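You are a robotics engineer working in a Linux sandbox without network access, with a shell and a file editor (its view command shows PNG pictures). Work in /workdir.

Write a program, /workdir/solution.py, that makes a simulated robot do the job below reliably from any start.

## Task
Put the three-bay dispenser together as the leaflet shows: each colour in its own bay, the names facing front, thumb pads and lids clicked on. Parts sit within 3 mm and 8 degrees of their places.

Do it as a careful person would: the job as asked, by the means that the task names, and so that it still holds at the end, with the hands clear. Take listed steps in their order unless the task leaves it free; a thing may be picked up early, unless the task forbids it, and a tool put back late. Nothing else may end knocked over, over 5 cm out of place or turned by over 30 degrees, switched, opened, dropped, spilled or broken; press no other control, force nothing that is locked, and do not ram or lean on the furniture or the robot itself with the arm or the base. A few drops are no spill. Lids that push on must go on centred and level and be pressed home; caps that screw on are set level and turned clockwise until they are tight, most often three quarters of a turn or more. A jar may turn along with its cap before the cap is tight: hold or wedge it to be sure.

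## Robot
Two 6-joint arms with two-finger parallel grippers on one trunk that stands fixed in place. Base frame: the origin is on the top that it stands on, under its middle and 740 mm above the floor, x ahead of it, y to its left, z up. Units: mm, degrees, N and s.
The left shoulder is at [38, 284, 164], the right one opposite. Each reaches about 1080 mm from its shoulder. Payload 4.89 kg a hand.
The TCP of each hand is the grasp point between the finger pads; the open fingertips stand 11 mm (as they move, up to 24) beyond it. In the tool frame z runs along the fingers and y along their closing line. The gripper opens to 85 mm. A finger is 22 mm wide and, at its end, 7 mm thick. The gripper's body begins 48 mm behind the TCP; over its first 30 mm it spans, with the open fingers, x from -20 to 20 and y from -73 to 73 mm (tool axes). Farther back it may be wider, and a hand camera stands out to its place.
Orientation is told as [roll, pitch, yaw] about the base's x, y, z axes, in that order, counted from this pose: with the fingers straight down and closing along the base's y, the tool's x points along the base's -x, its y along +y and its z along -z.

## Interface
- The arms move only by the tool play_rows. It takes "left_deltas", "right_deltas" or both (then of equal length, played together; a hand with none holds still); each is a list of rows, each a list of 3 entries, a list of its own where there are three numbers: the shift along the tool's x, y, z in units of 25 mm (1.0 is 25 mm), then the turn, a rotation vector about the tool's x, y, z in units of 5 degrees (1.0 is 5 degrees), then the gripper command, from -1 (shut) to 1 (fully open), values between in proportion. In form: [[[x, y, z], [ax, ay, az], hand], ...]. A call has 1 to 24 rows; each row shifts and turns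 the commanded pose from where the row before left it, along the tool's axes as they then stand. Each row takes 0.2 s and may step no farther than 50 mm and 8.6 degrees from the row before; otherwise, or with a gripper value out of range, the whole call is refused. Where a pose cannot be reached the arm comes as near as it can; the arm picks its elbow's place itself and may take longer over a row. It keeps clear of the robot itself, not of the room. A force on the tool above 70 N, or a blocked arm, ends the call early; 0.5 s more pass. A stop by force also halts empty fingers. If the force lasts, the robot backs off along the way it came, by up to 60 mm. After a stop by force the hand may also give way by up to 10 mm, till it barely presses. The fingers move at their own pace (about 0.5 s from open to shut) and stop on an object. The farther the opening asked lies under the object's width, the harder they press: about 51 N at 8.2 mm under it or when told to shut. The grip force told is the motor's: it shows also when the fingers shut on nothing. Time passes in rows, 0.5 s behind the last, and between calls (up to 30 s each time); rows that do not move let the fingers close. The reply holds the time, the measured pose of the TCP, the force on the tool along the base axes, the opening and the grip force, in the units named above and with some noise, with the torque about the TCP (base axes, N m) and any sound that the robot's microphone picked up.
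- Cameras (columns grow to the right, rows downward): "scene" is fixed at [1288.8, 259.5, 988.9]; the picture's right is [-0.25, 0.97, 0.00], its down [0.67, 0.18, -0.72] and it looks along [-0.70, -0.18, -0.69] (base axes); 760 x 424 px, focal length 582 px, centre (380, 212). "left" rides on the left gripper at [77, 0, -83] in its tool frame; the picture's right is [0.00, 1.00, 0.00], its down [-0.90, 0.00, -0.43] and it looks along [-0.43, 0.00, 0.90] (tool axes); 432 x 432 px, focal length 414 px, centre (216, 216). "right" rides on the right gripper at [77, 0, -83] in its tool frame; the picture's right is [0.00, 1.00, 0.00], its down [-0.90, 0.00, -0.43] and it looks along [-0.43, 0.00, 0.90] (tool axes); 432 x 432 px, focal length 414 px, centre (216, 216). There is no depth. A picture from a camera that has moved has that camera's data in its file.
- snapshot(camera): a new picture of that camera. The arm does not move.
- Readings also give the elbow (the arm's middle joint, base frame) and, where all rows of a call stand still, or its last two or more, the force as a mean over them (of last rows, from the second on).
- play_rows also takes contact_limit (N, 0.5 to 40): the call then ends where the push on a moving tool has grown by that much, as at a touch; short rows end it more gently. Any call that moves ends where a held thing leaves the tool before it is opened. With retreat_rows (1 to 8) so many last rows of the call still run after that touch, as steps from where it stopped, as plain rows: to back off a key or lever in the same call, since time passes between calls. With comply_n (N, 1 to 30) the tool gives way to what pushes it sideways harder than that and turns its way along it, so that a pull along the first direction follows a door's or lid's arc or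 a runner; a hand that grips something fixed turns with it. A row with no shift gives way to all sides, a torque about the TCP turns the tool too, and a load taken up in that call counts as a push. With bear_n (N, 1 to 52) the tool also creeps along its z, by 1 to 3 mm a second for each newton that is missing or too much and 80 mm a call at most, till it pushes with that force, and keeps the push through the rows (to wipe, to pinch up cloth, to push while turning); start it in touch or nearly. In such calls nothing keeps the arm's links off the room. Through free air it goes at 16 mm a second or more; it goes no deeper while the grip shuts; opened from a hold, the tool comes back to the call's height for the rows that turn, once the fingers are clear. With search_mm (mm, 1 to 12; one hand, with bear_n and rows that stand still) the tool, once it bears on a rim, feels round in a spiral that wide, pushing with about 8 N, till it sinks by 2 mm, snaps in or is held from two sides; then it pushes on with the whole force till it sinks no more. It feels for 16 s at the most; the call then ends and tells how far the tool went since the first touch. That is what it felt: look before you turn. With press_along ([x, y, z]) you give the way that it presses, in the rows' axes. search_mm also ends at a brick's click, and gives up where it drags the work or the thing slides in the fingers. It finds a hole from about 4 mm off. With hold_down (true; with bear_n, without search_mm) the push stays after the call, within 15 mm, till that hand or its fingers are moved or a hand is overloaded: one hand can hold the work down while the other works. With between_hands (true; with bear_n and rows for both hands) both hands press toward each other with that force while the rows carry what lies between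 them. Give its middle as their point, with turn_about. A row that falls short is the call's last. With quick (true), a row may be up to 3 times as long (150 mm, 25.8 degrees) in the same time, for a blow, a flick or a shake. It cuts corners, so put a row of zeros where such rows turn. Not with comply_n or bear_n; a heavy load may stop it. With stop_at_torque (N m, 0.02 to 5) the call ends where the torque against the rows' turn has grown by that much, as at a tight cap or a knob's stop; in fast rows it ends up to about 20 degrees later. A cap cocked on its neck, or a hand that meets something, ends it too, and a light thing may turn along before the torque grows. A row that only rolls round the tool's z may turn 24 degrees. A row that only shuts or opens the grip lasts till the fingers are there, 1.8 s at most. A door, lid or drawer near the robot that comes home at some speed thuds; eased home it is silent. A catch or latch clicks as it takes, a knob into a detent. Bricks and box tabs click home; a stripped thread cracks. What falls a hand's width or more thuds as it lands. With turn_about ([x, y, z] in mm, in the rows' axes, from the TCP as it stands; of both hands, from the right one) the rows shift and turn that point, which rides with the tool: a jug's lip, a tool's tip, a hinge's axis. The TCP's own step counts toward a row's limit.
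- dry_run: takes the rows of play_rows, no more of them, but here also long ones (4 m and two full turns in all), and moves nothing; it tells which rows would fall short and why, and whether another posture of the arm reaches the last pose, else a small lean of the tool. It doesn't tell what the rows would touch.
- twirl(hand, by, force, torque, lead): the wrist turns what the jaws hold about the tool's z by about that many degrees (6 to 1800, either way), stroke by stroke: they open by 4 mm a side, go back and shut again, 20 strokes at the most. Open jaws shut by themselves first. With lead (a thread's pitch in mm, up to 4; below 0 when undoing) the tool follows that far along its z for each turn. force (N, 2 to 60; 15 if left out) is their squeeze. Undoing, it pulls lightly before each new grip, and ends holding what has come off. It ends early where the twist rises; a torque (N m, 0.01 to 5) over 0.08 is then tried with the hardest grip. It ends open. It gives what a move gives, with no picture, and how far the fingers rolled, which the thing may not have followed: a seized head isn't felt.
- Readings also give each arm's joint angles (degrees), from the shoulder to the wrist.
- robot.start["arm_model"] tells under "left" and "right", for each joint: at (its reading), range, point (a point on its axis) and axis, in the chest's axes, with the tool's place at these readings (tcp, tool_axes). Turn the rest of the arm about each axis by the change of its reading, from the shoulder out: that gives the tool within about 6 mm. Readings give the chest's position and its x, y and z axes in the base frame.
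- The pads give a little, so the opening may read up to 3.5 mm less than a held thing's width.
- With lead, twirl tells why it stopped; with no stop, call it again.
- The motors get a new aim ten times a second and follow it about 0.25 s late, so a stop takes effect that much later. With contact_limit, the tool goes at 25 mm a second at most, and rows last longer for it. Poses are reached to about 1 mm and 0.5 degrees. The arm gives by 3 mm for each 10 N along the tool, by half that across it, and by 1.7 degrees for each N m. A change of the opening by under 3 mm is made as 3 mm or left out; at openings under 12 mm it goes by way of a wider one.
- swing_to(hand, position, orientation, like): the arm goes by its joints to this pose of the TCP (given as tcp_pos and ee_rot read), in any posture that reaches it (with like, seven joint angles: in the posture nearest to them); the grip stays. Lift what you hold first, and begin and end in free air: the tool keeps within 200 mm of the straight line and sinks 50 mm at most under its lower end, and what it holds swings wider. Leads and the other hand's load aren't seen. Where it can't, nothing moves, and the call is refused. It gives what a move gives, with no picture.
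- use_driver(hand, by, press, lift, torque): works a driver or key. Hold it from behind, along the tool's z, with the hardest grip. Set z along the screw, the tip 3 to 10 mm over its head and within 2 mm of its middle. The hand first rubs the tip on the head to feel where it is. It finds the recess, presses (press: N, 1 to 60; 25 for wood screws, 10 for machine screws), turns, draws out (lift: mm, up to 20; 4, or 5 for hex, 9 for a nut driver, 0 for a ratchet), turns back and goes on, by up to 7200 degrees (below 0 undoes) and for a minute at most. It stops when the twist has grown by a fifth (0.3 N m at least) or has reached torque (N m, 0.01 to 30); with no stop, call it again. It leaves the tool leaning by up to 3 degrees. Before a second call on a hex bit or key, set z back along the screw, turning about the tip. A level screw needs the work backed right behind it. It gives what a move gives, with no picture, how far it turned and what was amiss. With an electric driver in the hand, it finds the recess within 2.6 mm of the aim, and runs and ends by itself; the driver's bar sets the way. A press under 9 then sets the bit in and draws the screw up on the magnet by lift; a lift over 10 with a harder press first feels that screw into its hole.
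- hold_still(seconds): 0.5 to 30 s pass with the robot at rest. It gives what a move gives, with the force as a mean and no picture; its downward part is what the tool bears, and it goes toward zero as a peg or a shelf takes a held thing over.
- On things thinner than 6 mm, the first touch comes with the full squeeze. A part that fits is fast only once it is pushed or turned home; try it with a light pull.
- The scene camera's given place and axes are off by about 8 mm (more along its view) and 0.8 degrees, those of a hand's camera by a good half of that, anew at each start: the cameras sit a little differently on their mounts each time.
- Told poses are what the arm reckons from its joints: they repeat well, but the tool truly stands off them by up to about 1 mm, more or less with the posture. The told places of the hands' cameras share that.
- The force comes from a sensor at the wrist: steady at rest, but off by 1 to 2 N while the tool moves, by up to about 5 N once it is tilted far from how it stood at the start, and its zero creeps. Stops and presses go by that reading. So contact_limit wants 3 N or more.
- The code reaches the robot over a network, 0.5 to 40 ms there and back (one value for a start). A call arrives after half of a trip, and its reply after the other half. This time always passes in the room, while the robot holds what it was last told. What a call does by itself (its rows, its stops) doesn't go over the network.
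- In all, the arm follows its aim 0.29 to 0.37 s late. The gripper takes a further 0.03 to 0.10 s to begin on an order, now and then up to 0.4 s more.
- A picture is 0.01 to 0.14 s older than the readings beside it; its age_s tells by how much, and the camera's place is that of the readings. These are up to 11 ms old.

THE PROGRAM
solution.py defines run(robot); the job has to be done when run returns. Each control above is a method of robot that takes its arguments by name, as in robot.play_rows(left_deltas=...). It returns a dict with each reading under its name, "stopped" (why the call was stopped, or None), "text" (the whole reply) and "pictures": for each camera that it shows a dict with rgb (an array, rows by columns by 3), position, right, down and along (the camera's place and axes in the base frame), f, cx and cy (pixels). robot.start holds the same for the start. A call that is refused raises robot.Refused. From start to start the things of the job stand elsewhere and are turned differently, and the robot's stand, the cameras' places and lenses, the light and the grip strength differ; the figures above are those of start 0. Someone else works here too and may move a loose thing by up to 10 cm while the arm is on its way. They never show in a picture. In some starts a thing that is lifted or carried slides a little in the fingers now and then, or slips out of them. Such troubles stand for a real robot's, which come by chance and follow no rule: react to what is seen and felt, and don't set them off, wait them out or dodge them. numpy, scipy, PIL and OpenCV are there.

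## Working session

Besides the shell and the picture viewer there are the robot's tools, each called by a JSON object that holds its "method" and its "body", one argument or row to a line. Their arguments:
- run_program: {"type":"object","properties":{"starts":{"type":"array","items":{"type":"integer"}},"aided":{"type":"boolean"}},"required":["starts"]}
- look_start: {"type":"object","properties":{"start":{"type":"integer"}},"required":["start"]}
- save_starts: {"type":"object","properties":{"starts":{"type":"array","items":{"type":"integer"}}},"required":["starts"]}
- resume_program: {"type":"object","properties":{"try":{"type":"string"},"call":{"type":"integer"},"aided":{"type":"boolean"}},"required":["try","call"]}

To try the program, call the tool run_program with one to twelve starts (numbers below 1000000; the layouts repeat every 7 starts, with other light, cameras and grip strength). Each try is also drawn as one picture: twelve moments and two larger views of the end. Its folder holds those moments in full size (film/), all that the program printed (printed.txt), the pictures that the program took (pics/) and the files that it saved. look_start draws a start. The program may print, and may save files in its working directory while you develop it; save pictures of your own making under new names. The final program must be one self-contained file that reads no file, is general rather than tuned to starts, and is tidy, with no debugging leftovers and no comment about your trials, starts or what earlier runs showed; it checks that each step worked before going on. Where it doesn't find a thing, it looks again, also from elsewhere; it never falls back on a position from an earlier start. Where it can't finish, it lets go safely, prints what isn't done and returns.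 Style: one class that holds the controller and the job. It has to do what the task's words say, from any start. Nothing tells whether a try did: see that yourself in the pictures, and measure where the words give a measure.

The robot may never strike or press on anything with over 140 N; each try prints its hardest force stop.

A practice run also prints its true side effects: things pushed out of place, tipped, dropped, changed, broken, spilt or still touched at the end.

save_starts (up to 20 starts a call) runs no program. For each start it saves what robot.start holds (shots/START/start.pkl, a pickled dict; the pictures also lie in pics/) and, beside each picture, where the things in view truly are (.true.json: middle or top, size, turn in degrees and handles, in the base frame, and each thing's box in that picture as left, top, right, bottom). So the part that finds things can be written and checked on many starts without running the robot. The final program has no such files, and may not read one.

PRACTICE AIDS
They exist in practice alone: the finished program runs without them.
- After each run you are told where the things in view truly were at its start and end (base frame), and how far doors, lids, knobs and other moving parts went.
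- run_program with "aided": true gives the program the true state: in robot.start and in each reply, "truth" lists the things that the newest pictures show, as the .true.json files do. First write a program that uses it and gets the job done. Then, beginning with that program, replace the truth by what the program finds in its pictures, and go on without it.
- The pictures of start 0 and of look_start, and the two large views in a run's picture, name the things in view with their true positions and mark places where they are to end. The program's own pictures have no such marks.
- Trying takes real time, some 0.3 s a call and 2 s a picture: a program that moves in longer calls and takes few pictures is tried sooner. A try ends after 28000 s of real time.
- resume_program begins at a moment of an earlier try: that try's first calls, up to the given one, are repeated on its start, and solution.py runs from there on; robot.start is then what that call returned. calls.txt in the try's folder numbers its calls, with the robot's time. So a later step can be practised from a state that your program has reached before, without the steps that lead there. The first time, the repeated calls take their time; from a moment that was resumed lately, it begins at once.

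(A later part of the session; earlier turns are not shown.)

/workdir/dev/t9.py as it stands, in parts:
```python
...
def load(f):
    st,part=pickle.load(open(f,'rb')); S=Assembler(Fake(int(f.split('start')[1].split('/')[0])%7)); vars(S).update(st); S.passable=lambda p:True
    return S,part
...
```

```bash
cd /workdir && cat src/c_motion.py src/d_seeing.py
```

```text
# ---- The controller ----

# Places on the table that the camera is aimed at in a survey; the first three are always looked at.
SWEEP = ((230, -190), (390, 30), (560, 270), (420, 200), (600, 60), (200, -20), (440, -190), (700, 330), (380, 400))
MOST_SETBACKS = 30


class Assembler:
    def __init__(self, robot):
        self.robot = robot
        self.arm = make_arm(robot.start, "right")
        self.seats = [Record(kind=kind, bay=bay, part=None, pose=None, tries=0, clicked=False)
                      for kind in PARTS for bay in range(3)]
        self.seat, self.held = self.seats[0], None
        self.note(robot.start)
        self.aim, self.home, self.opening = self.tool, shift(z=60) @ self.tool, 85
        self.mount = inverse(self.tool) @ camera_pose(robot.start["pictures"]["right"])
        self.mount_error, self.gains = np.eye(4), None
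        self.stands = [make_arm(robot.start, "left").points[0], self.arm.points[0], robot.start["chest position"]]
        self.frame, self.leaflet, self.colours = None, None, [None] * 3
        self.loose, self.sleeves, self.trays, self.troubled_places, self.failed_tools = [], [], [], [], []

    def around(self, *without):
        """The known things, but for these and the held one."""
        return [item for item in (self.frame, self.leaflet, *self.sleeves, *self.loose)
                if item and not any(item is other for other in (self.held, *without))]

    def taken(self, place):
        """Whether a known part, loose or seated, has its middle near a place."""
        seated = [posed(seat.part, self.frame.pose @ seat.pose) for seat in self.seats if seat.part]
        return any(np.linalg.norm(place - centre(part)) < 20 for part in seated + self.loose)

    # ---- Moving ----

    def note(self, reply):
        self.seat.clicked |= "snap" in str(reply.get("heard"))
        if "right_tcp_pos" in reply:
            self.tool = tool_pose(reply, "right")
            self.force = np.array(reply["right_ft_force"])
            self.width = reply["right_gripper_width"]
        if self.held:
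            self.held.pose = self.tool @ self.held.hold

    def play(self, poses, **options):
        """Lead the tool through poses. Returns False if it was stopped on the way."""
        rows = rows_through([self.aim, *poses], self.opening)
        for first in range(0, len(rows), 24):
            reply = self.robot.play_rows(right_deltas=rows[first:first + 24], **options)
            self.note(reply)
            stopped = reply["stopped"] or ""
            self.aim = self.tool if stopped else poses[:first + 24][-1]
            if self.held and ("left the tool" in stopped or self.width < self.held.width - 4):
                self.feel_grip()
            if stopped:
                return False
        return True

    def feel_grip(self):
        """After a slip, tell whether the fingers have caught the part by a narrower place or have lost it."""
        self.note(self.robot.hold_still(seconds=0.5))
        part, self.held.width = self.held, self.width
        if self.width < 5:
            self.held = None
            raise RuntimeError(f"the {part.kind} slipped out of the fingers")

    def glide(self, *legs, step=45, **options):
        """Go through free air along chains of poses. Returns whether the end was reached."""
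        self.aim, poses = self.tool, [self.tool]
        for leg in legs:
            chain = [poses[-1], *leg]
            if len(leg) > 1 or apart(*chain).max() > 0.1:
                poses += paced(chain, step)
        if not self.play(poses[1:], **options):
            raise RuntimeError("the hand met something")
        return np.all(apart(self.tool, poses[-1]) < (8, 4))

    def move(self, *legs, **options):
        if not self.glide(*legs, **options):
            raise RuntimeError("the arm fell short")

    def settle(self, goal):
        """Go a short way and trim what is left."""
        for _ in range(3):
            if np.all(apart(self.tool, goal) < (0.45, 0.4)):
                break
            self.move([goal], step=12)

    def set_fingers(self, opening):
        self.opening = opening
        self.play([self.aim])

    def passable(self, poses):
        """Ask the robot whether the tool can go through these poses."""
        try:
            reply = self.robot.dry_run(right_deltas=rows_through([self.tool, *poses], self.opening))
        except self.robot.Refused:
            return False
        return "fall short" not in reply["text"]

    def posture(self, tool):
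        """The joint angles for a pose of the tool, or None if there are none that keep the wrist off things."""
        angles = joint_angles(self.arm, tool)
        return None if angles is None or gap(wrist_points(self.arm, angles), self.around(), 2) < 2 else angles

    def route(self, goal, floor=45):
        """A way from above the tool to above a goal that clears a floor and all known things, or None.

        A part is carried just over the trays' rims, as far as nothing is in the way.
        """
        first, last = joint_angles(self.arm, self.tool), joint_angles(self.arm, goal)
        if first is None or last is None:
            return None
        points = hand_points(round(max(self.width, self.opening)))
        if self.held:
            points, floor = np.vstack([points, carry(self.held.hold, self.held.points)]), 12
        postures = np.linspace(first, last, 41)
        way = [self.tool, *(forward(self.arm, angles)[0] for angles in postures[1:-1]), goal]
        heights = [pose[2, 3] + headroom(np.vstack([carry(pose, points), wrist_points(self.arm, angles)]),
                                         self.around(), floor) for pose, angles in zip(way, postures)]
        heights = np.minimum(np.maximum.accumulate(heights), np.maximum.accumulate(heights[::-1])[::-1])
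        shares = np.linspace(0, 1, len(way))
        heights = (heights - 300 * np.abs(shares - shares[:, None])).max(1)
        for arch in (0, 60, 140):
            raised = [at_height(pose, z) for pose, z in zip(way, heights + arch * np.sin(np.pi * shares))]
            if self.passable([*raised[::2], goal]):
                return raised
        return None

    def travel(self, goal, way=None):
        """Go up, across and down; where there is no direct way, go by way of the home pose."""
        step = 25 if self.held else 45
        for target in (goal, goal, self.home, goal):
            way = way or self.route(target)
            if way and self.glide(way[:1], way[1:], step=step) and target is goal:
                self.move([goal], step=step)
                return
            way = None
        raise RuntimeError("the arm finds no way to where it should go")

    def go_home(self):
        self.travel(self.home.copy(), self.route(self.home, floor=120))

    def park_left_arm(self):
        """Raise the left hand and draw it back over its own base, out of the right arm's way."""
        arm = make_arm(self.robot.start, "left")
        angles = arm.rest.copy()
        angles[1:4] = -18, 48, 30
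        raised = at_height(arm.tool, max(480, arm.tool[2, 3]))
        parked = forward(arm, angles)[0]
        rows = rows_through([arm.tool, *paced([arm.tool, raised], 45), *paced([raised, parked], 45)], 85)
        for first in range(0, len(rows), 24):
            if self.robot.play_rows(left_deltas=rows[first:first + 24])["stopped"]:
                raise RuntimeError("the left arm could not be drawn back")

    # ---- Measuring things in pictures ----

    def snap(self, camera="right"):
        reply = self.robot.snapshot(camera=camera)
        self.note(reply)
        picture = reply["pictures"][camera]
        gains = white_balance([picture]) if camera == "scene" or self.gains is None else self.gains
        return make_view(picture, make_hand(self.width, self.tool), gains)

    def camera(self, view):
        return view.told @ self.mount_error

    def project(self, view, points):
        local = carry(inverse(self.camera(view)), points)
        return local[..., :2] / np.maximum(local[..., 2:], 1) * view.f + view.centre

    def rays(self, view, pixels):
        return unit(np.c_[(pixels - view.centre) / view.f, np.ones(len(pixels))]) @ self.camera(view)[:3, :3].T

    def in_sight(self, view, item):
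        """What can hide a thing in a picture."""
        return [view.hand, *self.around(item), *([self.held] if self.held and self.held is not item else [])]

    def outline(self, view, item, others=()):
        """The points of a thing's edges at which its colour should end in this picture."""
        eye = self.camera(view)[:3, 3]
        local_eye = carry(inverse(item.pose), eye)
        seen_aslant = lean(item.pose) > 30 or (item is self.held and lean(self.tool @ FINGERS_DOWN) > 25)
        rows, owners = [], []
        for body in item.solids:
            if body.colour and (seen_aslant or not body.sunk):
                facing = body.normals @ local_eye > body.offsets
                rim = facing[body.pairs[:, 0]] != facing[body.pairs[:, 1]]
                points = body.points[rim]
                rows.append([points, points + body.tangents[rim], np.broadcast_to(body.middle, points.shape)])
                owners += [body] * len(points)
        places = carry(item.pose, np.concatenate(rows, axis=1))
        pixels, ahead, middles = self.project(view, places)
        normals = unit(ahead - pixels) @ [[0, 1], [-1, 0]]
        normals *= np.sign((normals * (pixels - middles)).sum(1, keepdims=True))
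        probes = self.rays(view, np.vstack([pixels - 1.5 * normals, pixels + 2 * normals]))
        met, depth = first_hits(eye, probes, [item, *others])
        ends = [inner is own and not (outer and outer.colour == own.colour)
                for own, inner, outer in zip(owners, *met.reshape(2, -1))]
        behind = depth[len(owners):] - np.linalg.norm(places[0] - eye, axis=1)
        keep = np.array(ends, bool) & (behind > -8) & (pixels > 3).all(1) & (pixels < view.size - 4).all(1)
        colours = np.array([body.colour for body in owners])
        return Record(points=places[0][keep], pixels=pixels[keep], normals=normals[keep], colours=colours[keep],
                      view=view)

    @staticmethod
    def contrast(outline, offsets, span):
        """How clearly each outline point's colour ends at each of the pixel offsets (0 to 1)."""
        pixels = outline.pixels[:, None].astype(np.float32) + offsets
        across = (span * outline.normals[:, None]).astype(np.float32)
        drop = np.zeros(pixels.shape[:2], np.float32)
        for colour in set(outline.colours):
            own, image = outline.colours == colour, outline.view.maps[colour]
            drop[own] = sample(image, pixels[own] - across[own]) - sample(image, pixels[own] + across[own])
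        return ramp(drop, 0.05, 0.3)

    def find_edges(self, outline, reach):
        """For each outline point, the offset of the picture's edge along its normal, and whether there is one."""
        if not len(outline.points):
            return np.zeros(0), np.zeros(0, bool)
        steps = np.arange(-reach - 1.5, reach + 1.6, 0.5)
        offsets = outline.normals[:, None] * steps[:, None]
        sideways = (outline.normals @ [[0, 1], [-1, 0]])[:, None]
        profile = sum(sample(outline.view.lab, outline.pixels[:, None] + offsets + k * sideways) for k in (-1, 0, 1))
        slope = np.linalg.norm(profile[:, 2:] - profile[:, :-2], axis=2) / 3
        before, here, after = slope[:, :-2], slope[:, 1:-1], slope[:, 2:]
        steps = steps[2:-2]
        merit = ((here >= before) & (here > after) & (here > 1.5)) * np.sqrt(here) * np.exp(-(steps / reach) ** 2)
        merit *= self.contrast(outline, offsets[:, 2:-2], 2.5) * (self.contrast(outline, offsets[:, 2:-2], 1) > 0)
        best = np.arange(len(merit)), merit.argmax(1)
        fraction = (before - after)[best] / np.minimum((before - 2 * here + after)[best], -1e-6) / 4
        return steps[best[1]] + np.clip(fraction, -0.5, 0.5), merit[best] > 0.3

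    def borne_out(self, item, view):
        """For each point of a thing's outline, whether the picture has a fitting edge there."""
        outline = self.outline(view, item, self.in_sight(view, item))
        offsets, found = self.find_edges(outline, 2.5)
        if item.kind == "lid" and found.any():
            # A chamber's bare rim has the outline of a lid, but is not white within.
            within = 0.75 * outline.pixels + 0.25 * self.project(view, centre(item))
            found &= sample(view.maps["white"], within[None])[0] > 0.1
        return found & (np.abs(offsets) < 1.8)

    def support(self, item, view):
        """The share of a thing's outline that a picture bears out; a thing mostly hidden gets little."""
        borne = self.borne_out(item, view)
        return borne.sum() / max(len(borne), 28)

    def fit(self, item, views, spread, axes=None, reaches=(9, 5, 3, 2, 2), mount=1e-6):
        """Move a thing until its outline lies on the pictures' edges.

        spread is how far it may be off, along and about the given axes (the base's by default).
        With mount = 1 the camera's place on the hand is corrected too.
        """
        pivot = np.eye(4) if axes is None else axes.copy()
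        stiffness = np.r_[np.maximum(spread, 0.01), mount * np.array([5, 5, 5, 0.5, 0.5, 0.5]), 0.3] ** -2.0
        total = np.zeros(13)
        for reach in reaches:
            pivot[:3, 3] = centre(item)
            slopes, errors = [], []
            for view in views:
                camera, outline = self.camera(view), self.outline(view, item, self.in_sight(view, item))
                offsets, found = self.find_edges(outline, reach)
                local = carry(inverse(camera), outline.points)
                inward = (outline.normals * local[:, :2]).sum(1) / local[:, 2]
                by_camera = np.c_[outline.normals, -inward] * view.f / local[:, 2:]
                by_pivot = by_camera @ camera[:3, :3].T @ pivot[:3, :3]
                levers = carry(inverse(pivot), outline.points)
                slopes.append(np.c_[by_pivot, np.radians(np.cross(levers, by_pivot)), -by_camera,
                                    -np.radians(np.cross(local, by_camera)), np.ones(len(local))][found])
                errors.append(offsets[found] - total[12])
            slopes, errors, step = np.vstack(slopes), np.concatenate(errors), np.zeros(13)
            for scale in (reach, reach / 2, reach / 4, reach / 4):
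                weighted = slopes.T / (1 + ((errors - slopes @ step) / scale) ** 2)
                step = np.linalg.solve(weighted @ slopes + np.diag(stiffness), weighted @ errors - stiffness * total)
            total += step
            item.pose = pivot @ shift(*step[:3]) @ turn(*step[3:6]) @ inverse(pivot) @ item.pose
            self.mount_error = self.mount_error @ shift(*step[6:9]) @ turn(*step[9:12])

    def guesses(self, view, item, poses, count, near=None):
        """The likeliest poses of a thing in a picture, from the poses in which it can rest over the origin."""
        plain = thing(item.kind, [body for body in item.solids if not body.printed])
        eye, height = self.camera(view)[:3, 3], carry(poses[0], item.middle)[2]
        size = max(60, np.ptp(item.corners, axis=0).max() * 0.4)
        moves = np.array(list(product(np.linspace(-0.55, 0.55, 23) * size, repeat=2)))

        def best_move(cell, pose):
            pixels = self.project(view, np.r_[cell, height] + [[0, 0, 0], [1, 0, 0], [0, 1, 0]])
            per_mm = pixels[1:] - pixels[0]
            outline = self.outline(view, posed(plain, shift(*cell) @ pose))
            if len(outline.points) < 20:
                return 0, pose
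            span = max(2.5, size / 24 * np.linalg.norm(per_mm, axis=1).max())
            contrast = self.contrast(outline, (moves @ per_mm).astype(np.float32), span)
            groups = [contrast[outline.colours == colour] for colour in set(outline.colours)]
            scores = np.exp(np.average([np.log((g.sum(0) + 1) / (len(g) + 8)) for g in groups], axis=0,
                                       weights=[np.sqrt(len(g)) for g in groups]))
            return scores.max(), shift(*cell + moves[scores.argmax()]) @ pose

        if near is None:
            colour = next(body.colour for body in plain.solids if body.colour)
            rows, columns = np.nonzero(cv2.erode(view.maps[colour], np.ones((3, 3)))[::2, ::2] > 0.42)
            rays = self.rays(view, 2.0 * np.c_[columns, rows])
            rays = rays[rays[:, 2] < -0.4]
            places = (eye + rays * (height - eye[2]) / rays[:, 2:])[:, :2]
            places = places[np.linalg.norm(places - self.arm.points[0, :2], axis=1) < 1100]
            cells, sizes = np.unique(size * np.round(places / size), axis=0, return_counts=True)
            cells = sorted(cells[sizes > 3], key=lambda cell: -max(best_move(cell, p)[0] for p in poses[::4]))
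        else:
            rays = unit(near - eye)
            cells = (eye + rays * (height - eye[2]) / rays[2])[:2] + size * np.vstack([oblong(1, 1), (0, 0)])
        chosen = []
        for score, pose in sorted((best_move(cell, pose) for cell in cells[:9] for pose in poses),
                                  key=lambda entry: -entry[0]):
            if score > 0.3 and len(chosen) < count and not any(alike(item, pose, other) for other in chosen):
                chosen.append(pose)
        return chosen

    def hollowness(self, part, view):
        """Positive if a part's opening shows dark where it should be, negative if that end looks shut."""
        if not PARTS[part.kind].hollow:
            return 0
        level, outward, opening, rim = PARTS[part.kind].hollow
        rings = np.array([np.c_[opening * scale, np.full(len(opening), level)] for scale in (0.5, 0.75, 1, rim)])
        rings, eye = carry(part.pose, rings), self.camera(view)[:3, 3]
        toward = eye - rings[2]
        hidden = first_hits(eye, -unit(toward), self.in_sight(view, part))[1] < np.linalg.norm(toward, axis=1)
        if hidden.any() or outward * unit(toward[0]) @ part.pose[:3, 2] < 0.3:
            return 0
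        light = sample(view.lab, self.project(view, rings))[..., 0] + 5
        return np.clip(0.75 - np.percentile(light[:3], 15) / np.percentile(light[2:], 85), -0.2, 0.2) * 5

    def judge(self, part, views):
        """Note how much speaks for a part's pose: its edges, its opening, and that it rests on something.

        The part may shift a little for each picture, since the camera's place is not known exactly.
        """
        foot = lowest(part, part.pose)
        in_air = gap(carry(part.pose, part.points), self.around(), foot - 4) - 2
        part.likeness, part.supports = -4 * np.clip(max(in_air, -foot), 0, 10), []
        for view in views:
            copy = posed(part, part.pose)
            self.fit(copy, [view], (0.3, 0.3, 0.3, 0, 0, 0), reaches=(4, 2))
            borne = self.borne_out(copy, view) & (not self.taken(centre(part)))
            part.likeness += (2 * borne - 1).sum() + 25 * self.hollowness(copy, view)
            part.supports.append(borne.sum() / max(len(borne), 28))
        return part
```

```bash
cd /workdir && cat src/e_finding.py
```

```text
    # ---- Finding things ----

    def look_pose(self, target, heading, elevation, distance):
        """The tool pose at which the camera looks at a point."""
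        sight = shift(*target) @ turn(z=heading) @ turn(y=elevation - 90) @ FINGERS_DOWN @ turn(z=90)
        return sight @ shift(z=-distance) @ inverse(self.mount)

    def look_closely(self, item, views, distance):
        """Look at a thing from where much of it shows, and from another side than in the earlier views."""
        hand, options = make_hand(self.opening), []
        earlier = [unit(view.told[:3, 3] - centre(item)) for view in views]
        for heading, elevation in product(yaw(item.pose) + np.arange(0, 360, 30), (38, 52, 66, 80)):
            tool = self.look_pose(centre(item), heading, elevation, distance)
            angles = self.posture(tool)
            if np.isinf(strain(self.arm, angles)) or gap(carry(tool, hand.points), self.around(), 30) < 30:
                continue
            view = Record(told=tool @ self.mount, f=414, centre=np.full(2, 216), size=np.full(2, 432))
            shown = len(self.outline(view, item, [posed(hand, tool), *self.around(item)]).points)
            novelty = min([0.7] + [np.linalg.norm(unit(view.told[:3, 3] - centre(item)) - way) for way in earlier])
            effort = 1 + apart(self.tool, tool)[1] / 900 + strain(self.arm, angles) / 5 + (elevation < 45)
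            options.append((shown * novelty / effort, tool))
        for _, tool in sorted(options, key=lambda option: -option[0])[:20]:
            way = self.route(tool)
            if way:
                self.travel(tool, way)
                return self.snap()
        raise RuntimeError(f"there is no place from which to look at the {item.kind}")

    def survey(self, least):
        """Look over the table from at least so many places, and from more until all that is needed is found."""
        self.opening, views, framed = 85, [], False
        believed, self.loose = self.loose, []
        overview = None if self.leaflet else self.snap("scene")
        for spot in SWEEP:
            radius = np.linalg.norm(spot - self.arm.points[0, :2])
            tool = self.look_pose((*spot, 0), bearing(self.arm, np.array(spot)),
                                  np.interp(radius, (290, 560, 850), (85, 72, 65)), 570)
            way = self.route(tool, floor=120)
            if not way:
                continue
            self.travel(tool, way)
            views.append(self.snap())
            if len(views) < least and spot != SWEEP[-1]:
                continue
            if self.gains is None:
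                self.gains = white_balance([view.picture for view in views])
                views = [make_view(view.picture, view.hand, self.gains) for view in views]
            if not framed and self.find_frame(views):
                framed = True
                self.review_seats(views, ("chamber",), 8)
                if overview:
                    self.find_leaflet(overview, views)
            if framed and self.find_parts(views, believed):
                return
        if not framed:
            raise RuntimeError("the frame was not found")

    def sightings(self, item, views, poses, count):
        """Fitted copies of a thing at its likeliest places in the pictures, the best supported first."""
        key, found = (item.kind, item.colour, poses[0].tobytes()), []
        for view in views:
            if key not in view.found:
                view.found[key] = [posed(item, pose) for pose in self.guesses(view, item, poses, count)]
                for copy in view.found[key]:
                    self.fit(copy, [view], (8, 8, 0, 0, 0, 8), reaches=(7, 4, 2, 2))
            for copy in view.found[key]:
                pixels = self.project(view, carry(copy.pose, copy.corners))
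                inside = ((pixels > 0) & (pixels < view.size)).all(1).mean()
                shown = len(self.borne_out(copy, view)) / (len(self.outline(view, copy).points) + 1)
                found.append((self.support(copy, view) * np.sqrt(inside * min(1, shown / 0.7)), copy))
        return sorted(found, key=lambda entry: -entry[0])

    def locate(self, item, view, poses, near):
        """Move a thing to its best pose near a point. Returns whether the picture bears that pose out."""
        fits = [(0, item.pose)]
        for item.pose in self.guesses(view, item, poses, 6, near):
            self.fit(item, [view], (20, 20, 0, 0, 0, 6), reaches=(9, 5, 3, 2, 2))
            fits.append(((2 * self.borne_out(item, view) - 1).sum(), item.pose))
        score, item.pose = max(fits, key=lambda entry: entry[0])
        return score > 0

    def find_leaflet(self, overview, views):
        """Find the leaflet behind the frame, so as to keep clear of it.

        Only the scene camera shows it whole. Where that camera sees the frame tells how far it is off.
        """
        known, leaflet = self.frame.pose, make_leaflet()
        self.locate(self.frame, overview, [resting(self.frame, known, 0)], centre(self.frame))
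        facing = [pose for pose in rests(leaflet, 0) if pose[:3, 1] @ known[:3, 1] > 0.7]
        found = self.locate(leaflet, overview, facing, carry(known, (0, 260, 130)))
        offset, self.frame.pose = (known - self.frame.pose)[:3, 3], known
        if found:
            self.leaflet = posed(leaflet, shift(*offset) @ leaflet.pose)
            self.fit(self.leaflet, views, (5, 5, 0, 0, 0, 1), reaches=(12, 7, 4, 2))

    def build_frame(self, pose, without=None):
        """Model the frame and the parts seated in it as one thing."""
        self.frame = thing("frame", frame_solids(self.colours) + [
            placed(body, seat.pose) for seat in self.seats if seat.part and seat is not without
            for body in seat.part.solids], pose)

    def find_frame(self, views):
        """Find the frame, measure it from close by, and with it the camera's place on the hand."""
        known = self.frame
        if known:
            before = known.pose
            self.fit(known, views, (3, 3, 0, 0, 0, 1))
            still = max(self.support(known, view) for view in views) > 0.6
            still, known.pose = still and alike(known, before, known.pose, 2.5, 1), before
            if still:
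                return True
        self.build_frame(None)
        model, self.frame = self.frame, None
        for _, self.frame in self.sightings(model, views, rests(model, 0), 3)[:3]:
            close, mount_error, first = [], self.mount_error, self.colours[0] is None
            for distance in (320, 320, 300, 220) if first else (380, 340):
                close.append(self.look_closely(self.frame, close, distance))
                self.fit(self.frame, close, (10, 10, 0, 0, 0, 5), reaches=(14, 9, 6, 4, 3, 2, 2),
                         mount=1 if first and len(close) > 1 else 1e-6)
                if self.support(self.frame, close[-1]) < 0.35:
                    break
            else:
                if not first or self.read_bays(close):
                    self.mount_error = mount_error
                    self.fit(self.frame, close, (10, 10, 0, 0, 0, 5), reaches=(14, 9, 6, 4, 3, 2, 2, 2),
                             mount=1 if first else 1e-6)
                    return True
            self.mount_error = mount_error
        self.frame = known
        return False

    def review_seats(self, views, kinds, distance):
        """Count a seat as empty again if its part should show in the pictures but is not in its place."""
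        pose, emptied = self.frame.pose, []
        for seat in self.seats:
            if seat.part and seat.kind in kinds:
                self.build_frame(pose, without=seat)
                part = posed(seat.part, pose @ seat.pose)
                self.fit(part, views, (2, 2, 1, 0.5, 0.5, 2))
                borne = np.concatenate([self.borne_out(part, view) for view in views])
                if len(borne) > 40 and (borne.mean() < 0.4 or not self.sits(part, seat, distance)):
                    emptied.append(seat)
        for seat in emptied:
            seat.part = None
        self.build_frame(pose)

    def read_bays(self, views):
        """Tell each bay's colour from its label on the frame's wall."""
        facing = max(views, key=lambda view: view.told[:3, 2] @ self.frame.pose[:3, 1])
        labels = [[(bay + x, 38.4, z) for x in range(-24, 25, 3) for z in (94, 97, 100)] for bay in BAYS]
        pixels = self.project(facing, carry(self.frame.pose, labels))
        shown = {colour: sample(facing.maps[colour], pixels).mean(1) for colour in COLOURS}
        order = max(permutations(COLOURS), key=lambda order: sum(shown[c][bay] for bay, c in enumerate(order)))
        if min(shown[colour][bay] for bay, colour in enumerate(order)) < 0.3:
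            return False
        self.colours = order
        self.build_frame(self.frame.pose)
        return True

    def wanted(self, seat):
        return seat.kind, self.colours[seat.bay] if seat.kind in ("pad", "chamber") else None

    def find_parts(self, views, believed):
        """Look for a loose part for each empty seat. Returns whether all are found and none is in doubt.

        First come the places where parts were and the seats they were brought to, then the table, then the frame's top.
        """
        empty, self.loose = [seat for seat in self.seats if not seat.part], []
        needs = [self.wanted(seat) for seat in empty]
        for need in sorted(set(needs), key=lambda need: (need[0] != "chamber", str(need))):
            model, count = make_part(*need), needs.count(need)
            brought = [posed(model, self.frame.pose @ self.seat_pose(seat))
                       for seat in empty if seat.tries and self.wanted(seat) == need]
            for part in brought:
                self.fit(part, views, (4, 4, 4, 5, 5, 5))
            found = [(max(self.support(part, view) for view in views), part)
                     for part in believed + brought if (part.kind, part.colour) == need]
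            for level, fallen in product((3, 85, 192) if need[0] == "lid" else (3, 85), (False, True)):
                if len(self.best_of(found, count, 0.8)) < count:
                    found += [(support * (0.85 if fallen else 1), part) for support, part in
                              self.sightings(model, views, rests(model, level, fallen), 6 + count)]
            self.loose += self.best_of(found, count, 0.1)
        if not any(seat.tries for seat in self.seats):
            self.sleeves = [make_sleeve(part) for part in self.loose if part.kind == "pump" and lean(part.pose) < 1]
            groups = [[part for part in self.loose if part.kind in kinds] for kinds in TRAYS]
            self.trays = [make_tray(parts) for parts in groups if parts]
        return sum(part.trust >= 0.45 for part in self.loose) == len(needs)

    def credit(self, part):
        """How credible a sighting is by its place: parts rest on something, and a pump stands only in a holder."""
        place = centre(part)
        over_frame = (np.abs(carry(inverse(self.frame.pose), place)[:2]) < (125, 65)).all()
        in_mid_air = lowest(part, part.pose) > 40 and not over_frame
        if in_mid_air or self.taken(place) or np.linalg.norm((place - self.stands)[:, :2], axis=1).min() < 90:
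            return 0
        doubts = sum(np.linalg.norm(place - other) < 12 for other in self.troubled_places)
        if not any(self.sits(part, seat, 12, 30) for seat in self.seats if seat.kind == part.kind):
            doubts += gap([place], [self.frame], 7) < 7
            if part.kind == "pump" and lean(part.pose) < 30 and self.sleeves:
                doubts += 3 * (gap([place], self.sleeves, 12) >= 12)
        return 0.7 ** doubts

    def best_of(self, found, count, least):
        """The most trusted sightings that are of different things."""
        chosen = []
        for support, part in found:
            part.trust = support * self.credit(part) if support >= 0.45 else 0
        for part in sorted((part for _, part in found), key=lambda part: -part.trust):
            if part.trust >= least and all(np.linalg.norm(centre(part) - centre(other)) > 28 for other in chosen):
                chosen.append(part)
        return chosen[:count]

    def examine(self, part):
        """Measure a loose part from several sides. Returns whether it is plain which way round it is."""
        views, poses, level = [], [part.pose], max(3, lowest(part, part.pose))
        self.troubled_places.append(centre(part))
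        while len(views) < 4:
            views.append(self.look_closely(part, views, 200 + 0.7 * np.ptp(part.corners[:, 2])))
            poses += self.guesses(views[-1], part, rests(part, level), 3, centre(part))
            ranked = self.rank(part, poses, views)
            if min(ranked[0].supports) < 0.8:
                poses += self.guesses(views[-1], part, rests(part, level, fallen=True), 5, centre(part))
                ranked = self.rank(part, poses, views)
            best, poses = ranked[0], []
            for copy in ranked:
                if len(poses) < 3 and not any(alike(part, *pair) for pair in product(poses, look_alikes(copy))):
                    poses.append(copy.pose)
            part.pose = levelled(best)
            rivals = [copy for copy in ranked if not alike(part, copy.pose, best.pose, 10, 7)]
            lead = best.likeness - rivals[0].likeness if rivals else np.inf
            if max(best.supports) < 0.4:
                break
            if len(views) > 1 and sorted(best.supports)[-2] > 0.55 and (lead > 20 or len(views) == 4):
                self.troubled_places.pop()
                return all(alike(part, copy.pose, best.pose, 60, 95) for copy in ranked
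                           if copy.likeness > best.likeness - 12)
        raise RuntimeError(f"the {part.kind} could not be made out where it was expected")

    def rank(self, part, poses, views):
        """Fit a part from each of these poses; returns judged copies of it, the likeliest first."""
        plain, ranked = thing(part.kind, [body for body in part.solids if not body.printed]), []
        known, self.loose = self.loose, [other for other in self.loose if other is not part]
        for pose in poses:
            upright = min(lean(pose), 180 - lean(pose)) < 1
            copies = [posed(plain, pose)]
            self.fit(copies[0], views, (8, 8, 2 * len(views), 0, 0, 8), reaches=(12, 7, 4, 2, 2))
            if not upright or min(self.judge(copies[0], views).supports) < 0.7:
                copies.append(posed(plain, copies[0].pose))
                self.fit(copies[1], views, (6, 6, 6, 8, 8, 8), reaches=(14, 9, 6, 4, 3, 2, 2))
            for handicap, copy in zip((0, 12 * upright * len(views)), copies):
                for alias in look_alikes(copy):
                    ranked.append(self.judge(posed(part, alias), views))
                    ranked[-1].likeness -= handicap
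        self.loose = known
        return sorted(ranked, key=lambda copy: -copy.likeness)

    def follow(self, item, view, spread, axes=None, most=(6, 6)):
        """Refine a thing's pose from one picture. Returns False, and leaves the pose, if it is seen to be gone."""
        before = item.pose
        self.fit(item, [view], spread, axes, reaches=(12, 8, 5, 3, 2, 2))
        borne = self.borne_out(item, view)
        if borne.sum() >= 0.45 * len(borne) - 4 and alike(item, before, item.pose, *most):
            return True
        item.pose = before
        return False
```

```bash
cd /workdir && cat src/f_job.py
```

```text
    # ---- Choosing a grasp ----

    def effort(self, part, pose, grasp, coming=False):
        """What it costs to hold a part at a pose, or to come to it, and the wrist's angle; the cost may be infinite."""
        tool = pose @ (grasp.coming if coming else grasp.holding)
        tilt = lean(tool @ FINGERS_DOWN)
        if tilt > 62:
            return np.inf, 0
        key = (grasp.width, grasp.opening, *np.round(tool[:3].ravel(), 2))
        if key not in self.efforts:
            points = carry(tool, np.vstack([hand_points(grasp.width), hand_points(grasp.opening)]))
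            room = gap(points + 4 * UP, self.around(part), 15)
            clear = room > 2 and points[:, 2].min() > lowest(part, pose) + 1.5
            angles = self.posture(tool) if clear else None
            failures = sum(int(apart(tool, failed)[1] < 18) + int(abs(tool[:3, 1] @ failed[:3, 1]) > 0.8)
                           for failed in self.failed_tools if apart(tool, failed)[0] < 30)
            cost = strain(self.arm, angles) + (tilt / 25) ** 2 + (15 - room) / 3 + 5 * failures
            self.efforts[key] = cost, 0 if angles is None else angles[5]
        return self.efforts[key]

    def plan(self, part, goals, ways=grasps, onward=False):
        """The easiest grasp and goal for moving a part in one go, or None.

        With onward, only goals count at which the part can then be taken from its top.
        """
        self.efforts, reachable, options = {}, {}, []
        for grasp in ways(part):
            taking, wrist = self.effort(part, part.pose, grasp, coming=True)
            for goal in goals if np.isfinite(taking) else ():
                leaving, wrist_then = self.effort(part, goal, grasp)
                if np.isfinite(leaving):
                    camera_behind = (goal @ grasp.holding)[:3, 0] @ self.frame.pose[:3, 1]
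                    cost = taking + leaving + abs(wrist_then - wrist) / 240 - 1.2 * camera_behind
                    cost += (grasp.width + abs(grasp.skew)) / 4 + apart(part.pose, goal)[0] / 150
                    options.append((cost, grasp, goal))

        def reached(tool):
            key = tuple(np.round(tool[:3].ravel(), 2))
            if key not in reachable:
                reachable[key] = bool(self.route(tool))
            return reachable[key]

        from_top = [grasp for grasp in grasps(part) if abs(grasp.tilt) <= 50]
        for _, grasp, goal in sorted(options, key=lambda option: option[0]):
            if len(reachable) > 80:
                break
            if ((not onward or any(self.effort(part, goal, other)[0] < 8 and reached(goal @ other.holding)
                                   for other in from_top))
                    and reached(part.pose @ grasp.coming) and reached(goal @ grasp.holding)):
                return grasp, goal
        return None

    def free_spots(self, part):
        """A few places on each tray, well apart, with the most room around them."""
        enough, spots = np.ptp(part.corners, axis=0).max() / 2 + 25, []

        def merit(spot):
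            room = gap([(*spot, 15)], self.around(part), min(enough, margin([(*spot, 0)], self.trays) + 25))
            return room - np.linalg.norm(spot - centre(part)[:2]) / 40

        for tray in self.trays:
            chosen = []
            for spot in sorted(tray.spots, key=merit, reverse=True):
                if all(np.linalg.norm(spot - other) > 40 for other in chosen):
                    chosen.append(spot)
            spots += chosen[:4]
        return spots

    def turn_over(self, part):
        """Set a part that cannot go straight to its seat down on a free spot: upright, lying better, or as it is."""
        spec, others, spots = PARTS[part.kind], self.around(part), self.free_spots(part)
        rolls = {heading for _, heading in spec.above[0] + spec.below[0]}
        standing = [turn()] if part.kind != "pump" else []
        lying = [turn(y=tip) @ turn(z=roll) for tip, roll in product(spec.halts, rolls)]
        aims = [(standing, False), (lying, True), (lying if lean(part.pose) > 120 else [], False), ([part.pose], False)]
        for ways, (attitudes, onward) in product((grasps, awkward_grasps), aims):
            poses = [resting(part, turn(z=a) @ attitude, 4) for a, attitude in product(ROUND, attitudes)]
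            goals = [shift(*spot) @ pose for spot, pose in product(spots, poses)]
            goals = [goal for goal in goals if margin(carry(goal, part.corners), self.trays) > 0]
            if attitudes is standing or attitudes is lying:
                goals += [shift(*centre(part)[:2]) @ pose for pose in poses]
            else:
                goals = [goal for goal in goals if np.linalg.norm(carry(goal, part.middle) - centre(part)) > 30]
            goals = [goal for goal in goals if gap(carry(goal, part.points), others, 12) >= 12]
            plan = goals and self.plan(part, goals, ways, onward)
            if plan:
                self.pick(part, plan[0])
                self.put_down(plan[1])
                return
        self.troubled_places.append(centre(part))
        raise RuntimeError(f"there is no way to take the {part.kind}")

    # ---- Handling parts ----

    def pick(self, part, grasp):
        """Take a part, looking once more on the way down and before the fingers shut."""
        self.opening, tool = grasp.opening, part.pose @ grasp.coming
        self.failed_tools.append(tool)
        clearance = max(35, carry(part.pose, part.corners)[:, 2].max() + 15 - lowest(make_hand(grasp.width), tool))
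        self.travel(shift(z=clearance) @ tool)
        for height in (clearance, 0):
            view = self.snap()
            if not self.follow(part, view, (2, 2, 0.3, 0, 0, 2)) and (height or self.support(part, view) < 0.2):
                self.failed_tools.pop()
                raise RuntimeError(f"the {part.kind} is no longer where it was")
            tool = part.pose @ grasp.coming
            self.settle(shift(z=height) @ tool)
            if height:
                self.move([tool], step=5, contact_limit=6)
        self.set_fingers(0)
        if abs(self.width - grasp.width) > 3.5:
            self.set_fingers(grasp.opening)
            raise RuntimeError(f"the fingers did not take the {part.kind} squarely")
        self.failed_tools.pop()
        part.hold, part.width, part.origin = inverse(self.tool) @ tool @ inverse(grasp.holding), self.width, part.pose
        part.hold[1, 3] = 0
        self.held = part
        self.glide([shift(z=10) @ self.tool], step=5)

    def measure_held(self, view):
        """Find how the held part sits in the fingers."""
        part = self.held
        if not self.follow(part, view, (1.5, 0.2, 3, 0.3, 2, 0.3), self.tool, (9, 10)):
            poses = [self.tool @ shift(x, 0, z) @ turn(y=a) @ part.hold
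                     for x, z, a in product((-4, 4), (-4, 3, 10, 17), (-10, 0, 10))]
            expected, fits = part.pose, []
            for part.pose in poses:
                self.follow(part, view, (3, 0.2, 4, 0.3, 6, 0.3), self.tool, (9, 10))
                fits.append((self.support(part, view), part.pose))
            support, pose = max(fits, key=lambda entry: entry[0])
            part.pose = pose if support > 0.42 else expected
        part.hold = inverse(self.tool) @ part.pose

    def push_down(self, goal, most):
        """Lower the tool to a pose and push there with up to a force, giving way sideways.

        Ends at a click, or when the tool is well past the pose. Returns how far above the pose it came to rest.
        """
        rest, self.aim = self.force, self.tool
        self.play(paced([self.tool, shift(z=-2) @ goal], 3), contact_limit=4)
        for _ in range(50):
            push = self.force - rest
            if self.seat.clicked or push[2] > most - 1.5 or self.tool[2, 3] < goal[2, 3] - 5:
                break
            step = np.clip((most - push[2]) / 6, 1, 2.5)
            if not self.play([shift(*np.clip(0.1 * push[:2], -0.8, 0.8), -step) @ self.aim]):
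                break
        height = self.tool[2, 3] - goal[2, 3]
        self.play([shift(z=0.3) @ self.tool])
        return height

    def release(self):
        part, self.held = self.held, None
        self.set_fingers(part.width + 14)
        self.move([shift(z=50) @ self.tool], step=20)

    def put_down(self, pose):
        """Set the held part down gently at a pose on a tray or on the table."""
        self.travel(shift(z=PARTS[self.held.kind].lead + 12) @ pose @ inverse(self.held.hold))
        self.measure_held(self.snap())
        self.settle(shift(z=PARTS[self.held.kind].lead + 12) @ pose @ inverse(self.held.hold))
        self.seat.clicked = False
        self.push_down(shift(z=-3) @ pose @ inverse(self.held.hold), 4)
        self.release()

    def insert(self, goal):
        """Lower the held part into its seat, given in the frame; where it sticks, try a little to each side."""
        part, spec = self.held, PARTS[self.held.kind]
        self.seat.clicked = False
        for aside in ((0, 0), (0, -1.5), (1.5, 0), (-1.5, 0), (0, 1.5), (2.5, -2), (-2.5, -2), (2.5, 2), (-2.5, 2)):
            self.travel(self.frame.pose @ shift(0, *spec.hover) @ goal @ inverse(part.hold))
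            view = self.snap()
            self.measure_held(view)
            if not self.follow(self.frame, view, (1.5, 1.5, 0, 0, 0, 0.4)):
                raise RuntimeError("the frame is no longer where it was")
            tool = self.frame.pose @ shift(*aside) @ goal @ inverse(part.hold)
            if part.kind == "chamber":
                self.move([self.frame.pose @ shift(y=-2.5, z=spec.lead + 4) @ goal @ inverse(part.hold)],
                          step=4, contact_limit=5)
            self.settle(shift(z=spec.lead + 4) @ tool)
            if -4 < self.push_down(tool, spec.push) < spec.slack or self.seat.clicked:
                return
            self.move([shift(z=spec.lead + 6) @ self.tool], step=8)
        raise RuntimeError(f"the {part.kind} would not go into its seat")

    def press_home(self, part):
        """Press on a part's top with the shut fingertips until it clicks."""
        top = carry(part.pose, (0, 0, part.corners[:, 2].max() + finger_reach(0)))
        tool = shift(*top) @ turn(z=yaw(self.tool @ FINGERS_DOWN)) @ FINGERS_DOWN
        self.opening = 0
        self.travel(shift(z=20) @ tool)
        self.settle(shift(z=6) @ tool)
        self.push_down(tool, 60)
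        self.move([shift(z=45) @ self.tool], step=20)
        self.set_fingers(50)

    # ---- The job ----

    def seat_pose(self, seat):
        """A seat's pose in the frame; that of a lid follows its chamber."""
        below = next(other for other in self.seats if (other.kind, other.bay) == ("chamber", seat.bay))
        if seat.kind == "lid" and below.part:
            return at_height(below.pose, PARTS["lid"].seat[1])
        return shift(BAYS[seat.bay], *PARTS[seat.kind].seat)

    def sits(self, part, seat, distance=3, angle=6):
        return alike(part, part.pose, self.frame.pose @ self.seat_pose(seat), distance, angle)

    def fill(self, seat):
        """Bring the right part into a seat, click it on if it is one that clicks, and check it."""
        spec, place = PARTS[seat.kind], self.frame.pose @ self.seat_pose(seat)
        others = [other for other in self.seats if other is not seat and self.wanted(other) == self.wanted(seat)]
        parts = [part for part in self.loose if (part.kind, part.colour) == self.wanted(seat)
                 and not any(self.sits(part, other, 20, 40) for other in others if not other.part)]
        if not parts:
            raise RuntimeError(f"no {seat.kind} was found for the {self.colours[seat.bay]} bay")
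        part = min(parts, key=lambda part: np.linalg.norm(centre(part) - place[:3, 3]))
        goals = [place @ turn(z=spin) for spin in spec.spins]
        for attempt in range(5):
            plain, plan = self.examine(part), None
            if self.sits(part, seat):
                break
            if plain or attempt > 2:
                plan = self.plan(part, goals)
                if not plan:
                    self.go_home()
                    plan = self.plan(part, goals)
            if plan:
                goal = inverse(self.frame.pose) @ plan[1]
                self.pick(part, plan[0])
                self.insert(goal)
                self.release()
                part.pose = self.frame.pose @ goal
                break
            self.turn_over(part)
        else:
            raise RuntimeError(f"the {part.kind} could not be turned the right way up")
        self.check(part, seat)
        if spec.clicks and not seat.clicked:
            self.press_home(part)
            self.check(part, seat)
            if not seat.clicked:
                self.troubled_places.append(centre(part))
                raise RuntimeError(f"the {part.kind} did not click")
        within = inverse(self.frame.pose) @ part.pose
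        seat.part = part
        seat.pose = shift(*within[:2, 3], spec.seat[1]) @ turn(z=yaw(within))
        self.loose = [other for other in self.loose if other is not part]
        self.build_frame(self.frame.pose)

    def check(self, part, seat):
        """See that a part sits in its seat."""
        view = self.snap()
        if not (self.follow(self.frame, view, (1, 1, 0, 0, 0, 0.3))
                and self.follow(part, view, (2, 2, 1, 0.5, 0.5, 2)) and self.sits(part, seat)):
            raise RuntimeError(f"the {part.kind} does not seem to sit in its seat")

    def inspect(self):
        """Look at the whole dispenser from two sides."""
        self.opening, views = 85, []
        for _ in range(2):
            views.append(self.look_closely(self.frame, views, 400))
        self.fit(self.frame, views, (3, 3, 0, 0, 0, 1))
        self.review_seats(views, ("pad", "chamber", "lid"), 3)
        if not all(seat.part for seat in self.seats):
            raise RuntimeError("not all parts are in place")

    def assemble(self):
        """Fill the empty seats step by step; within a step, one that keeps giving trouble waits for the others."""
        for kind in PARTS:
            empty = [seat for seat in self.seats if seat.kind == kind and not seat.part]
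            for self.seat in sorted(empty, key=lambda seat: seat.tries // 4):
                self.seat.tries += 1
                self.fill(self.seat)
        self.inspect()

    def let_go(self):
        """Put a held part back where it came from and lift the hand."""
        if self.held:
            self.glide([shift(z=PARTS[self.held.kind].lead + 8) @ self.tool], step=10)
            self.put_down(self.held.origin)
        if self.tool[2, 3] < 300 and self.passable([shift(z=60) @ self.tool]):
            self.glide([shift(z=60) @ self.tool])

    def run(self):
        self.park_left_arm()
        done, idle = 0, 0
        for _ in range(MOST_SETBACKS):
            try:
                self.let_go()
                self.survey(3 + idle // 2)
                self.assemble()
                print("The dispenser is put together.")
                break
            except (RuntimeError, self.robot.Refused) as trouble:
                print(f"Looking again: {trouble}.")
            filled = sum(bool(seat.part) for seat in self.seats)
            done, idle = filled, idle + 1 if filled == done else 0
        else:
            print("Not done:", ", ".join(f"the {seat.kind} of bay {seat.bay + 1}" for seat in self.seats
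                                         if not seat.part) or "the last check")
        try:
            self.let_go()
            self.go_home()
        except (RuntimeError, self.robot.Refused) as trouble:
            print(f"The hand could not be drawn clear: {trouble}.")


def run(robot):
    Assembler(robot).run()
```

```bash
cd /workdir && cp -r src /tmp/src_021_before && cat dev/sub.py && cat dev/debug.py | head -120
```

```text
def sub(f,a,b,n=1):
    s=open(f).read(); assert s.count(a)>=1,(f,a); open(f,'w').write(s.replace(a,b) if n==0 else s.replace(a,b,n))


# ======== development only ========
import pickle, time, traceback, sys, os
np.set_printoptions(suppress=True, linewidth=220, precision=1)
NAMES = {"pump": "dispenser pump", "lid": "chamber lid", "frame": "dispenser frame"}
WORDS = {"yellow": "shampoo", "pink": "rinse", "teal": "gel"}


class Spy:
    def __init__(self, robot, owner):
        self._r, self._o, self.start, self.Refused, self.calls = robot, owner, robot.start, robot.Refused, 0

    def __getattr__(self, name):
        def call(**kw):
            r = getattr(self._r, name)(**kw)
            self.calls += 1
            o = self._o
            o.t = r.get("t", o.t)
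            if name == "snapshot" and "truth" in r:
                o.truth = r["truth"]
            if r.get("stopped") or r.get("heard"):
                o.log("   !", name, (r.get("stopped") or "")[:110], r.get("heard"), r.get("right_ft_force"))
            if name == "play_rows" and " short" in r["text"]:
                o.log("   SHORT", [l for l in r["text"].split("\n") if " short" in l])
            if name == "dry_run" and "fall short" in r["text"]:
                o.dry = getattr(o, "dry", 0) + 1
            return r
        return call


class Debug(Assembler):
    def __init__(self, robot):
        self.t, self.truth, self.shots, self.file = 0, [], [], open("log.txt", "w", buffering=1)
        self.t0 = time.process_time()
        super().__init__(Spy(robot, self))
        self.raw = robot

    def log(self, *a):
        print(f"{self.t:6.1f} #{self.robot.calls}", *a, file=self.file)

    def off(self, item):
        name = NAMES.get(item.kind) or (f"{item.colour} thumb pad" if item.kind == "pad" else f"{WORDS.get(item.colour)} chamber")
        mid = carry(item.pose, (0, 0, 56)) if item.kind == "frame" else centre(item)
        c = [t for t in self.truth if t["name"] == name]
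        if not c:
            return f"at {mid} lean {lean(item.pose):.1f} yaw {yaw(item.pose):.1f}"
        t = min(c, key=lambda t: np.linalg.norm(mid - t["centre"]))
        return f"at {mid} err {mid - t['centre']} lean {lean(item.pose):.1f}/{t['tilt']} yaw {yaw(item.pose):.1f}/{t['yaw']}"

    def snap(self, camera="right"):
        view = super().snap(camera)
        view.n = len(self.shots)
        self.shots.append(dict(picture=view.picture, tool=self.tool, width=self.width, truth=self.truth, marks=[],
                               caller=sys._getframe(1).f_code.co_name, t=self.t))
        return view

    def mark(self, item, view):
        o = self.outline(view, item, self.in_sight(view, item))
        b = self.borne_out(item, view)
        if hasattr(view, "n"):
            self.shots[view.n]["marks"].append((item.kind, item.colour, item.pose, o.pixels, b))
            self.shots[view.n].update(mount_error=self.mount_error, gains=self.gains, around=[(i.kind, i.colour, i.pose) for i in self.around()])
        return f"{b.sum()}/{len(b)}"

    def follow(self, item, view, spread, axes=None, most=(6, 6)):
        before = item.pose
        ok = super().follow(item, view, spread, axes, most)
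        d = change(before, item.pose)
        if getattr(self, "quiet", None) is not None:
            self.quiet += 1
            if self.quiet > 1:
                return ok
        self.log(f"  follow[{view.n}]", item.kind, ok, self.mark(item, view), "moved", centre(item) - carry(before, item.middle), d[1], self.off(item))
        return ok

    def look_closely(self, item, views, distance):
        view = super().look_closely(item, views, distance)
        self.last_views = [*views, view]
        self.log(f"  look[{view.n}]", item.kind, "heading %.0f elev %.0f" % (np.degrees(np.arctan2(view.told[1, 2], view.told[0, 2])), lean(view.told) - 90))
        return view

    def rank(self, part, poses, views):
        ranked = super().rank(part, poses, views)
        rival = max([c.likeness for c in ranked if not alike(part, c.pose, ranked[0].pose)], default=-99)
        self.log("  rank", len(poses), "best %.0f rival %.0f" % (ranked[0].likeness, rival), "sup", np.array(ranked[0].supports), self.off(ranked[0]))
        return ranked

    def examine(self, part):
        try:
            plain = super().examine(part)
            if not plain:
                self.log(" NOT PLAIN")
            return plain
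        finally:
            self.log(" examined", part.kind, part.colour, [self.mark(part, v) for v in self.last_views], self.off(part))

    def find_frame(self, views):
        ok = super().find_frame(views)
        self.log("frame", ok, ok and ([self.mark(self.frame, v) for v in self.last_views], self.off(self.frame), self.colours, change(np.eye(4), self.mount_error)))
        return ok

    def find_parts(self, views, believed):
        ok = super().find_parts(views, believed)
        self.log("parts", ok, len(views), "leaflet", self.leaflet and self.leaflet.pose[:2, 3])
        for p in self.loose:
            self.log("   ", p.kind, p.colour, "%.2f" % p.trust, [self.mark(p, v) for v in views], self.off(p))
        return ok

    def plan(self, part, goals, ways=grasps, onward=False):
        p = super().plan(part, goals, ways, onward)
        dry, self.dry = getattr(self, "dry", 0), 0
        self.log(" plan", ways.__name__, len(goals), "dry", dry, p and ("w", p[0].width, "tilt", p[0].tilt, "skew", p[0].skew, "yaw %.0f -> %.0f" % (yaw(part.pose @ p[0].coming @ FINGERS_DOWN), yaw(p[1] @ p[0].holding @ FINGERS_DOWN)), "lean %.0f" % lean(p[1]), str(p[1][:3, 3])))
        return p

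    def turn_over(self, part):
        state = {k: v for k, v in vars(self).items() if k in ("frame", "leaflet", "loose", "sleeves", "trays", "seats", "tool", "failed_tools", "colours", "opening", "width")}
        pickle.dump((state, part), open(f"state{self.robot.calls}.pkl", "wb"))
        super().turn_over(part)
```

```bash
cd /workdir && python3 - <<'E'
import json,glob,numpy as np,collections
d=collections.defaultdict(list)
for f in glob.glob('shots/*/**/*scene*.true.json',recursive=True):
    j=json.load(open(f))
    items=j if isinstance(j,list) else j.get('things',j)
    for it in items:
        p=it.get('middle') or it.get('top')
        if p is None: continue
        d[it['name'].split()[0] if 'name' in it else '?'].append(np.hypot(p[0]-60,p[1]+420))
for k,v in d.items(): print(k,len(v),round(min(v)),round(max(v)))
E
```

```text
(no output)
```

```bash
cd /workdir && sed -n 120,220p dev/debug.py; python3 - <<'E'
import json,glob,numpy as np,collections
d=collections.defaultdict(list)
fs=glob.glob('shots/**/*.true.json',recursive=True)
print(len(fs))
for f in fs:
    j=json.load(open(f))
    items=j if isinstance(j,list) else next(v for v in j.values() if isinstance(v,list))
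    for it in items:
        p=it.get('centre')
        if p is None: continue
        d[it['name']].append(np.hypot(p[0]-60,p[1]+420))
for k,v in d.items(): print(k,len(v),round(min(v)),round(max(v)))
E
```

```text
    def measure_held(self, view):
        self.quiet = 0
        super().measure_held(view)
        if self.quiet > 1:
            self.log("  held, searched:", self.mark(self.held, view), self.off(self.held))
        self.quiet = None

    def pick(self, part, grasp):
        super().pick(part, grasp)
        self.log(" picked", part.kind, "w", self.width, "hold", part.hold[:3, 3])

    def glide(self, *legs, **o):
        ok = super().glide(*legs, **o)
        if not ok:
            self.log("   GLIDE short", change(self.tool, legs[-1][-1]))
        return ok

    def push_down(self, goal, most):
        self.trace, f0 = [], self.force
        h = super().push_down(goal, most)
        self.log(f"  push {most} -> {h:.1f} click {self.seat.clicked}", " ".join(f"{t[2, 3] - goal[2, 3]:.1f}:{(f - f0)[2]:.0f}({(f - f0)[0]:.0f},{(f - f0)[1]:.0f})" for t, f in self.trace), "xy", (self.tool - goal)[:2, 3])
        self.trace = None
        return h

    def play(self, poses, **options):
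        ok = super().play(poses, **options)
        if getattr(self, "trace", None) is not None:
            self.trace.append((self.tool, self.force))
        return ok

    def fill(self, seat):
        self.log("=====", seat.kind, seat.bay, "cpu %.0f" % (time.process_time() - self.t0))
        super().fill(seat)

    def let_go(self):
        self.save()
        super().let_go()

    def survey(self, least):
        try:
            super().survey(least)
        except Exception as e:
            self.log("SETBACK in survey", repr(e))
            raise

    def assemble(self):
        try:
            super().assemble()
        except Exception as e:
            self.log("SETBACK", repr(e), [f.name for f in traceback.extract_tb(e.__traceback__) if f.name not in ("assemble", "fill")])
            print(f"[{self.t:.0f}]", end=" ")
            raise

    def save(self):
        pickle.dump(self.shots, open("data.pkl", "wb"))


MOST_SETBACKS = 9


def run(robot):
    d = Debug(robot)
    try:
        d.run()
    except Exception:
        print(traceback.format_exc()[-900:])
    finally:
        d.save()
        print("t", d.t, "calls", d.robot.calls, "pics", len(d.shots), "cpu %.0f" % (time.process_time() - d.t0))
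42
dispenser frame 42 489 583
dispenser pump 126 209 395
shampoo chamber 42 895 962
rinse chamber 42 716 788
gel chamber 42 805 875
chamber lid 126 709 946
yellow thumb pad 42 222 303
pink thumb pad 42 282 368
teal thumb pad 42 164 238
dispenser tray 42 800 864
dispenser leaflet 42 664 742
```

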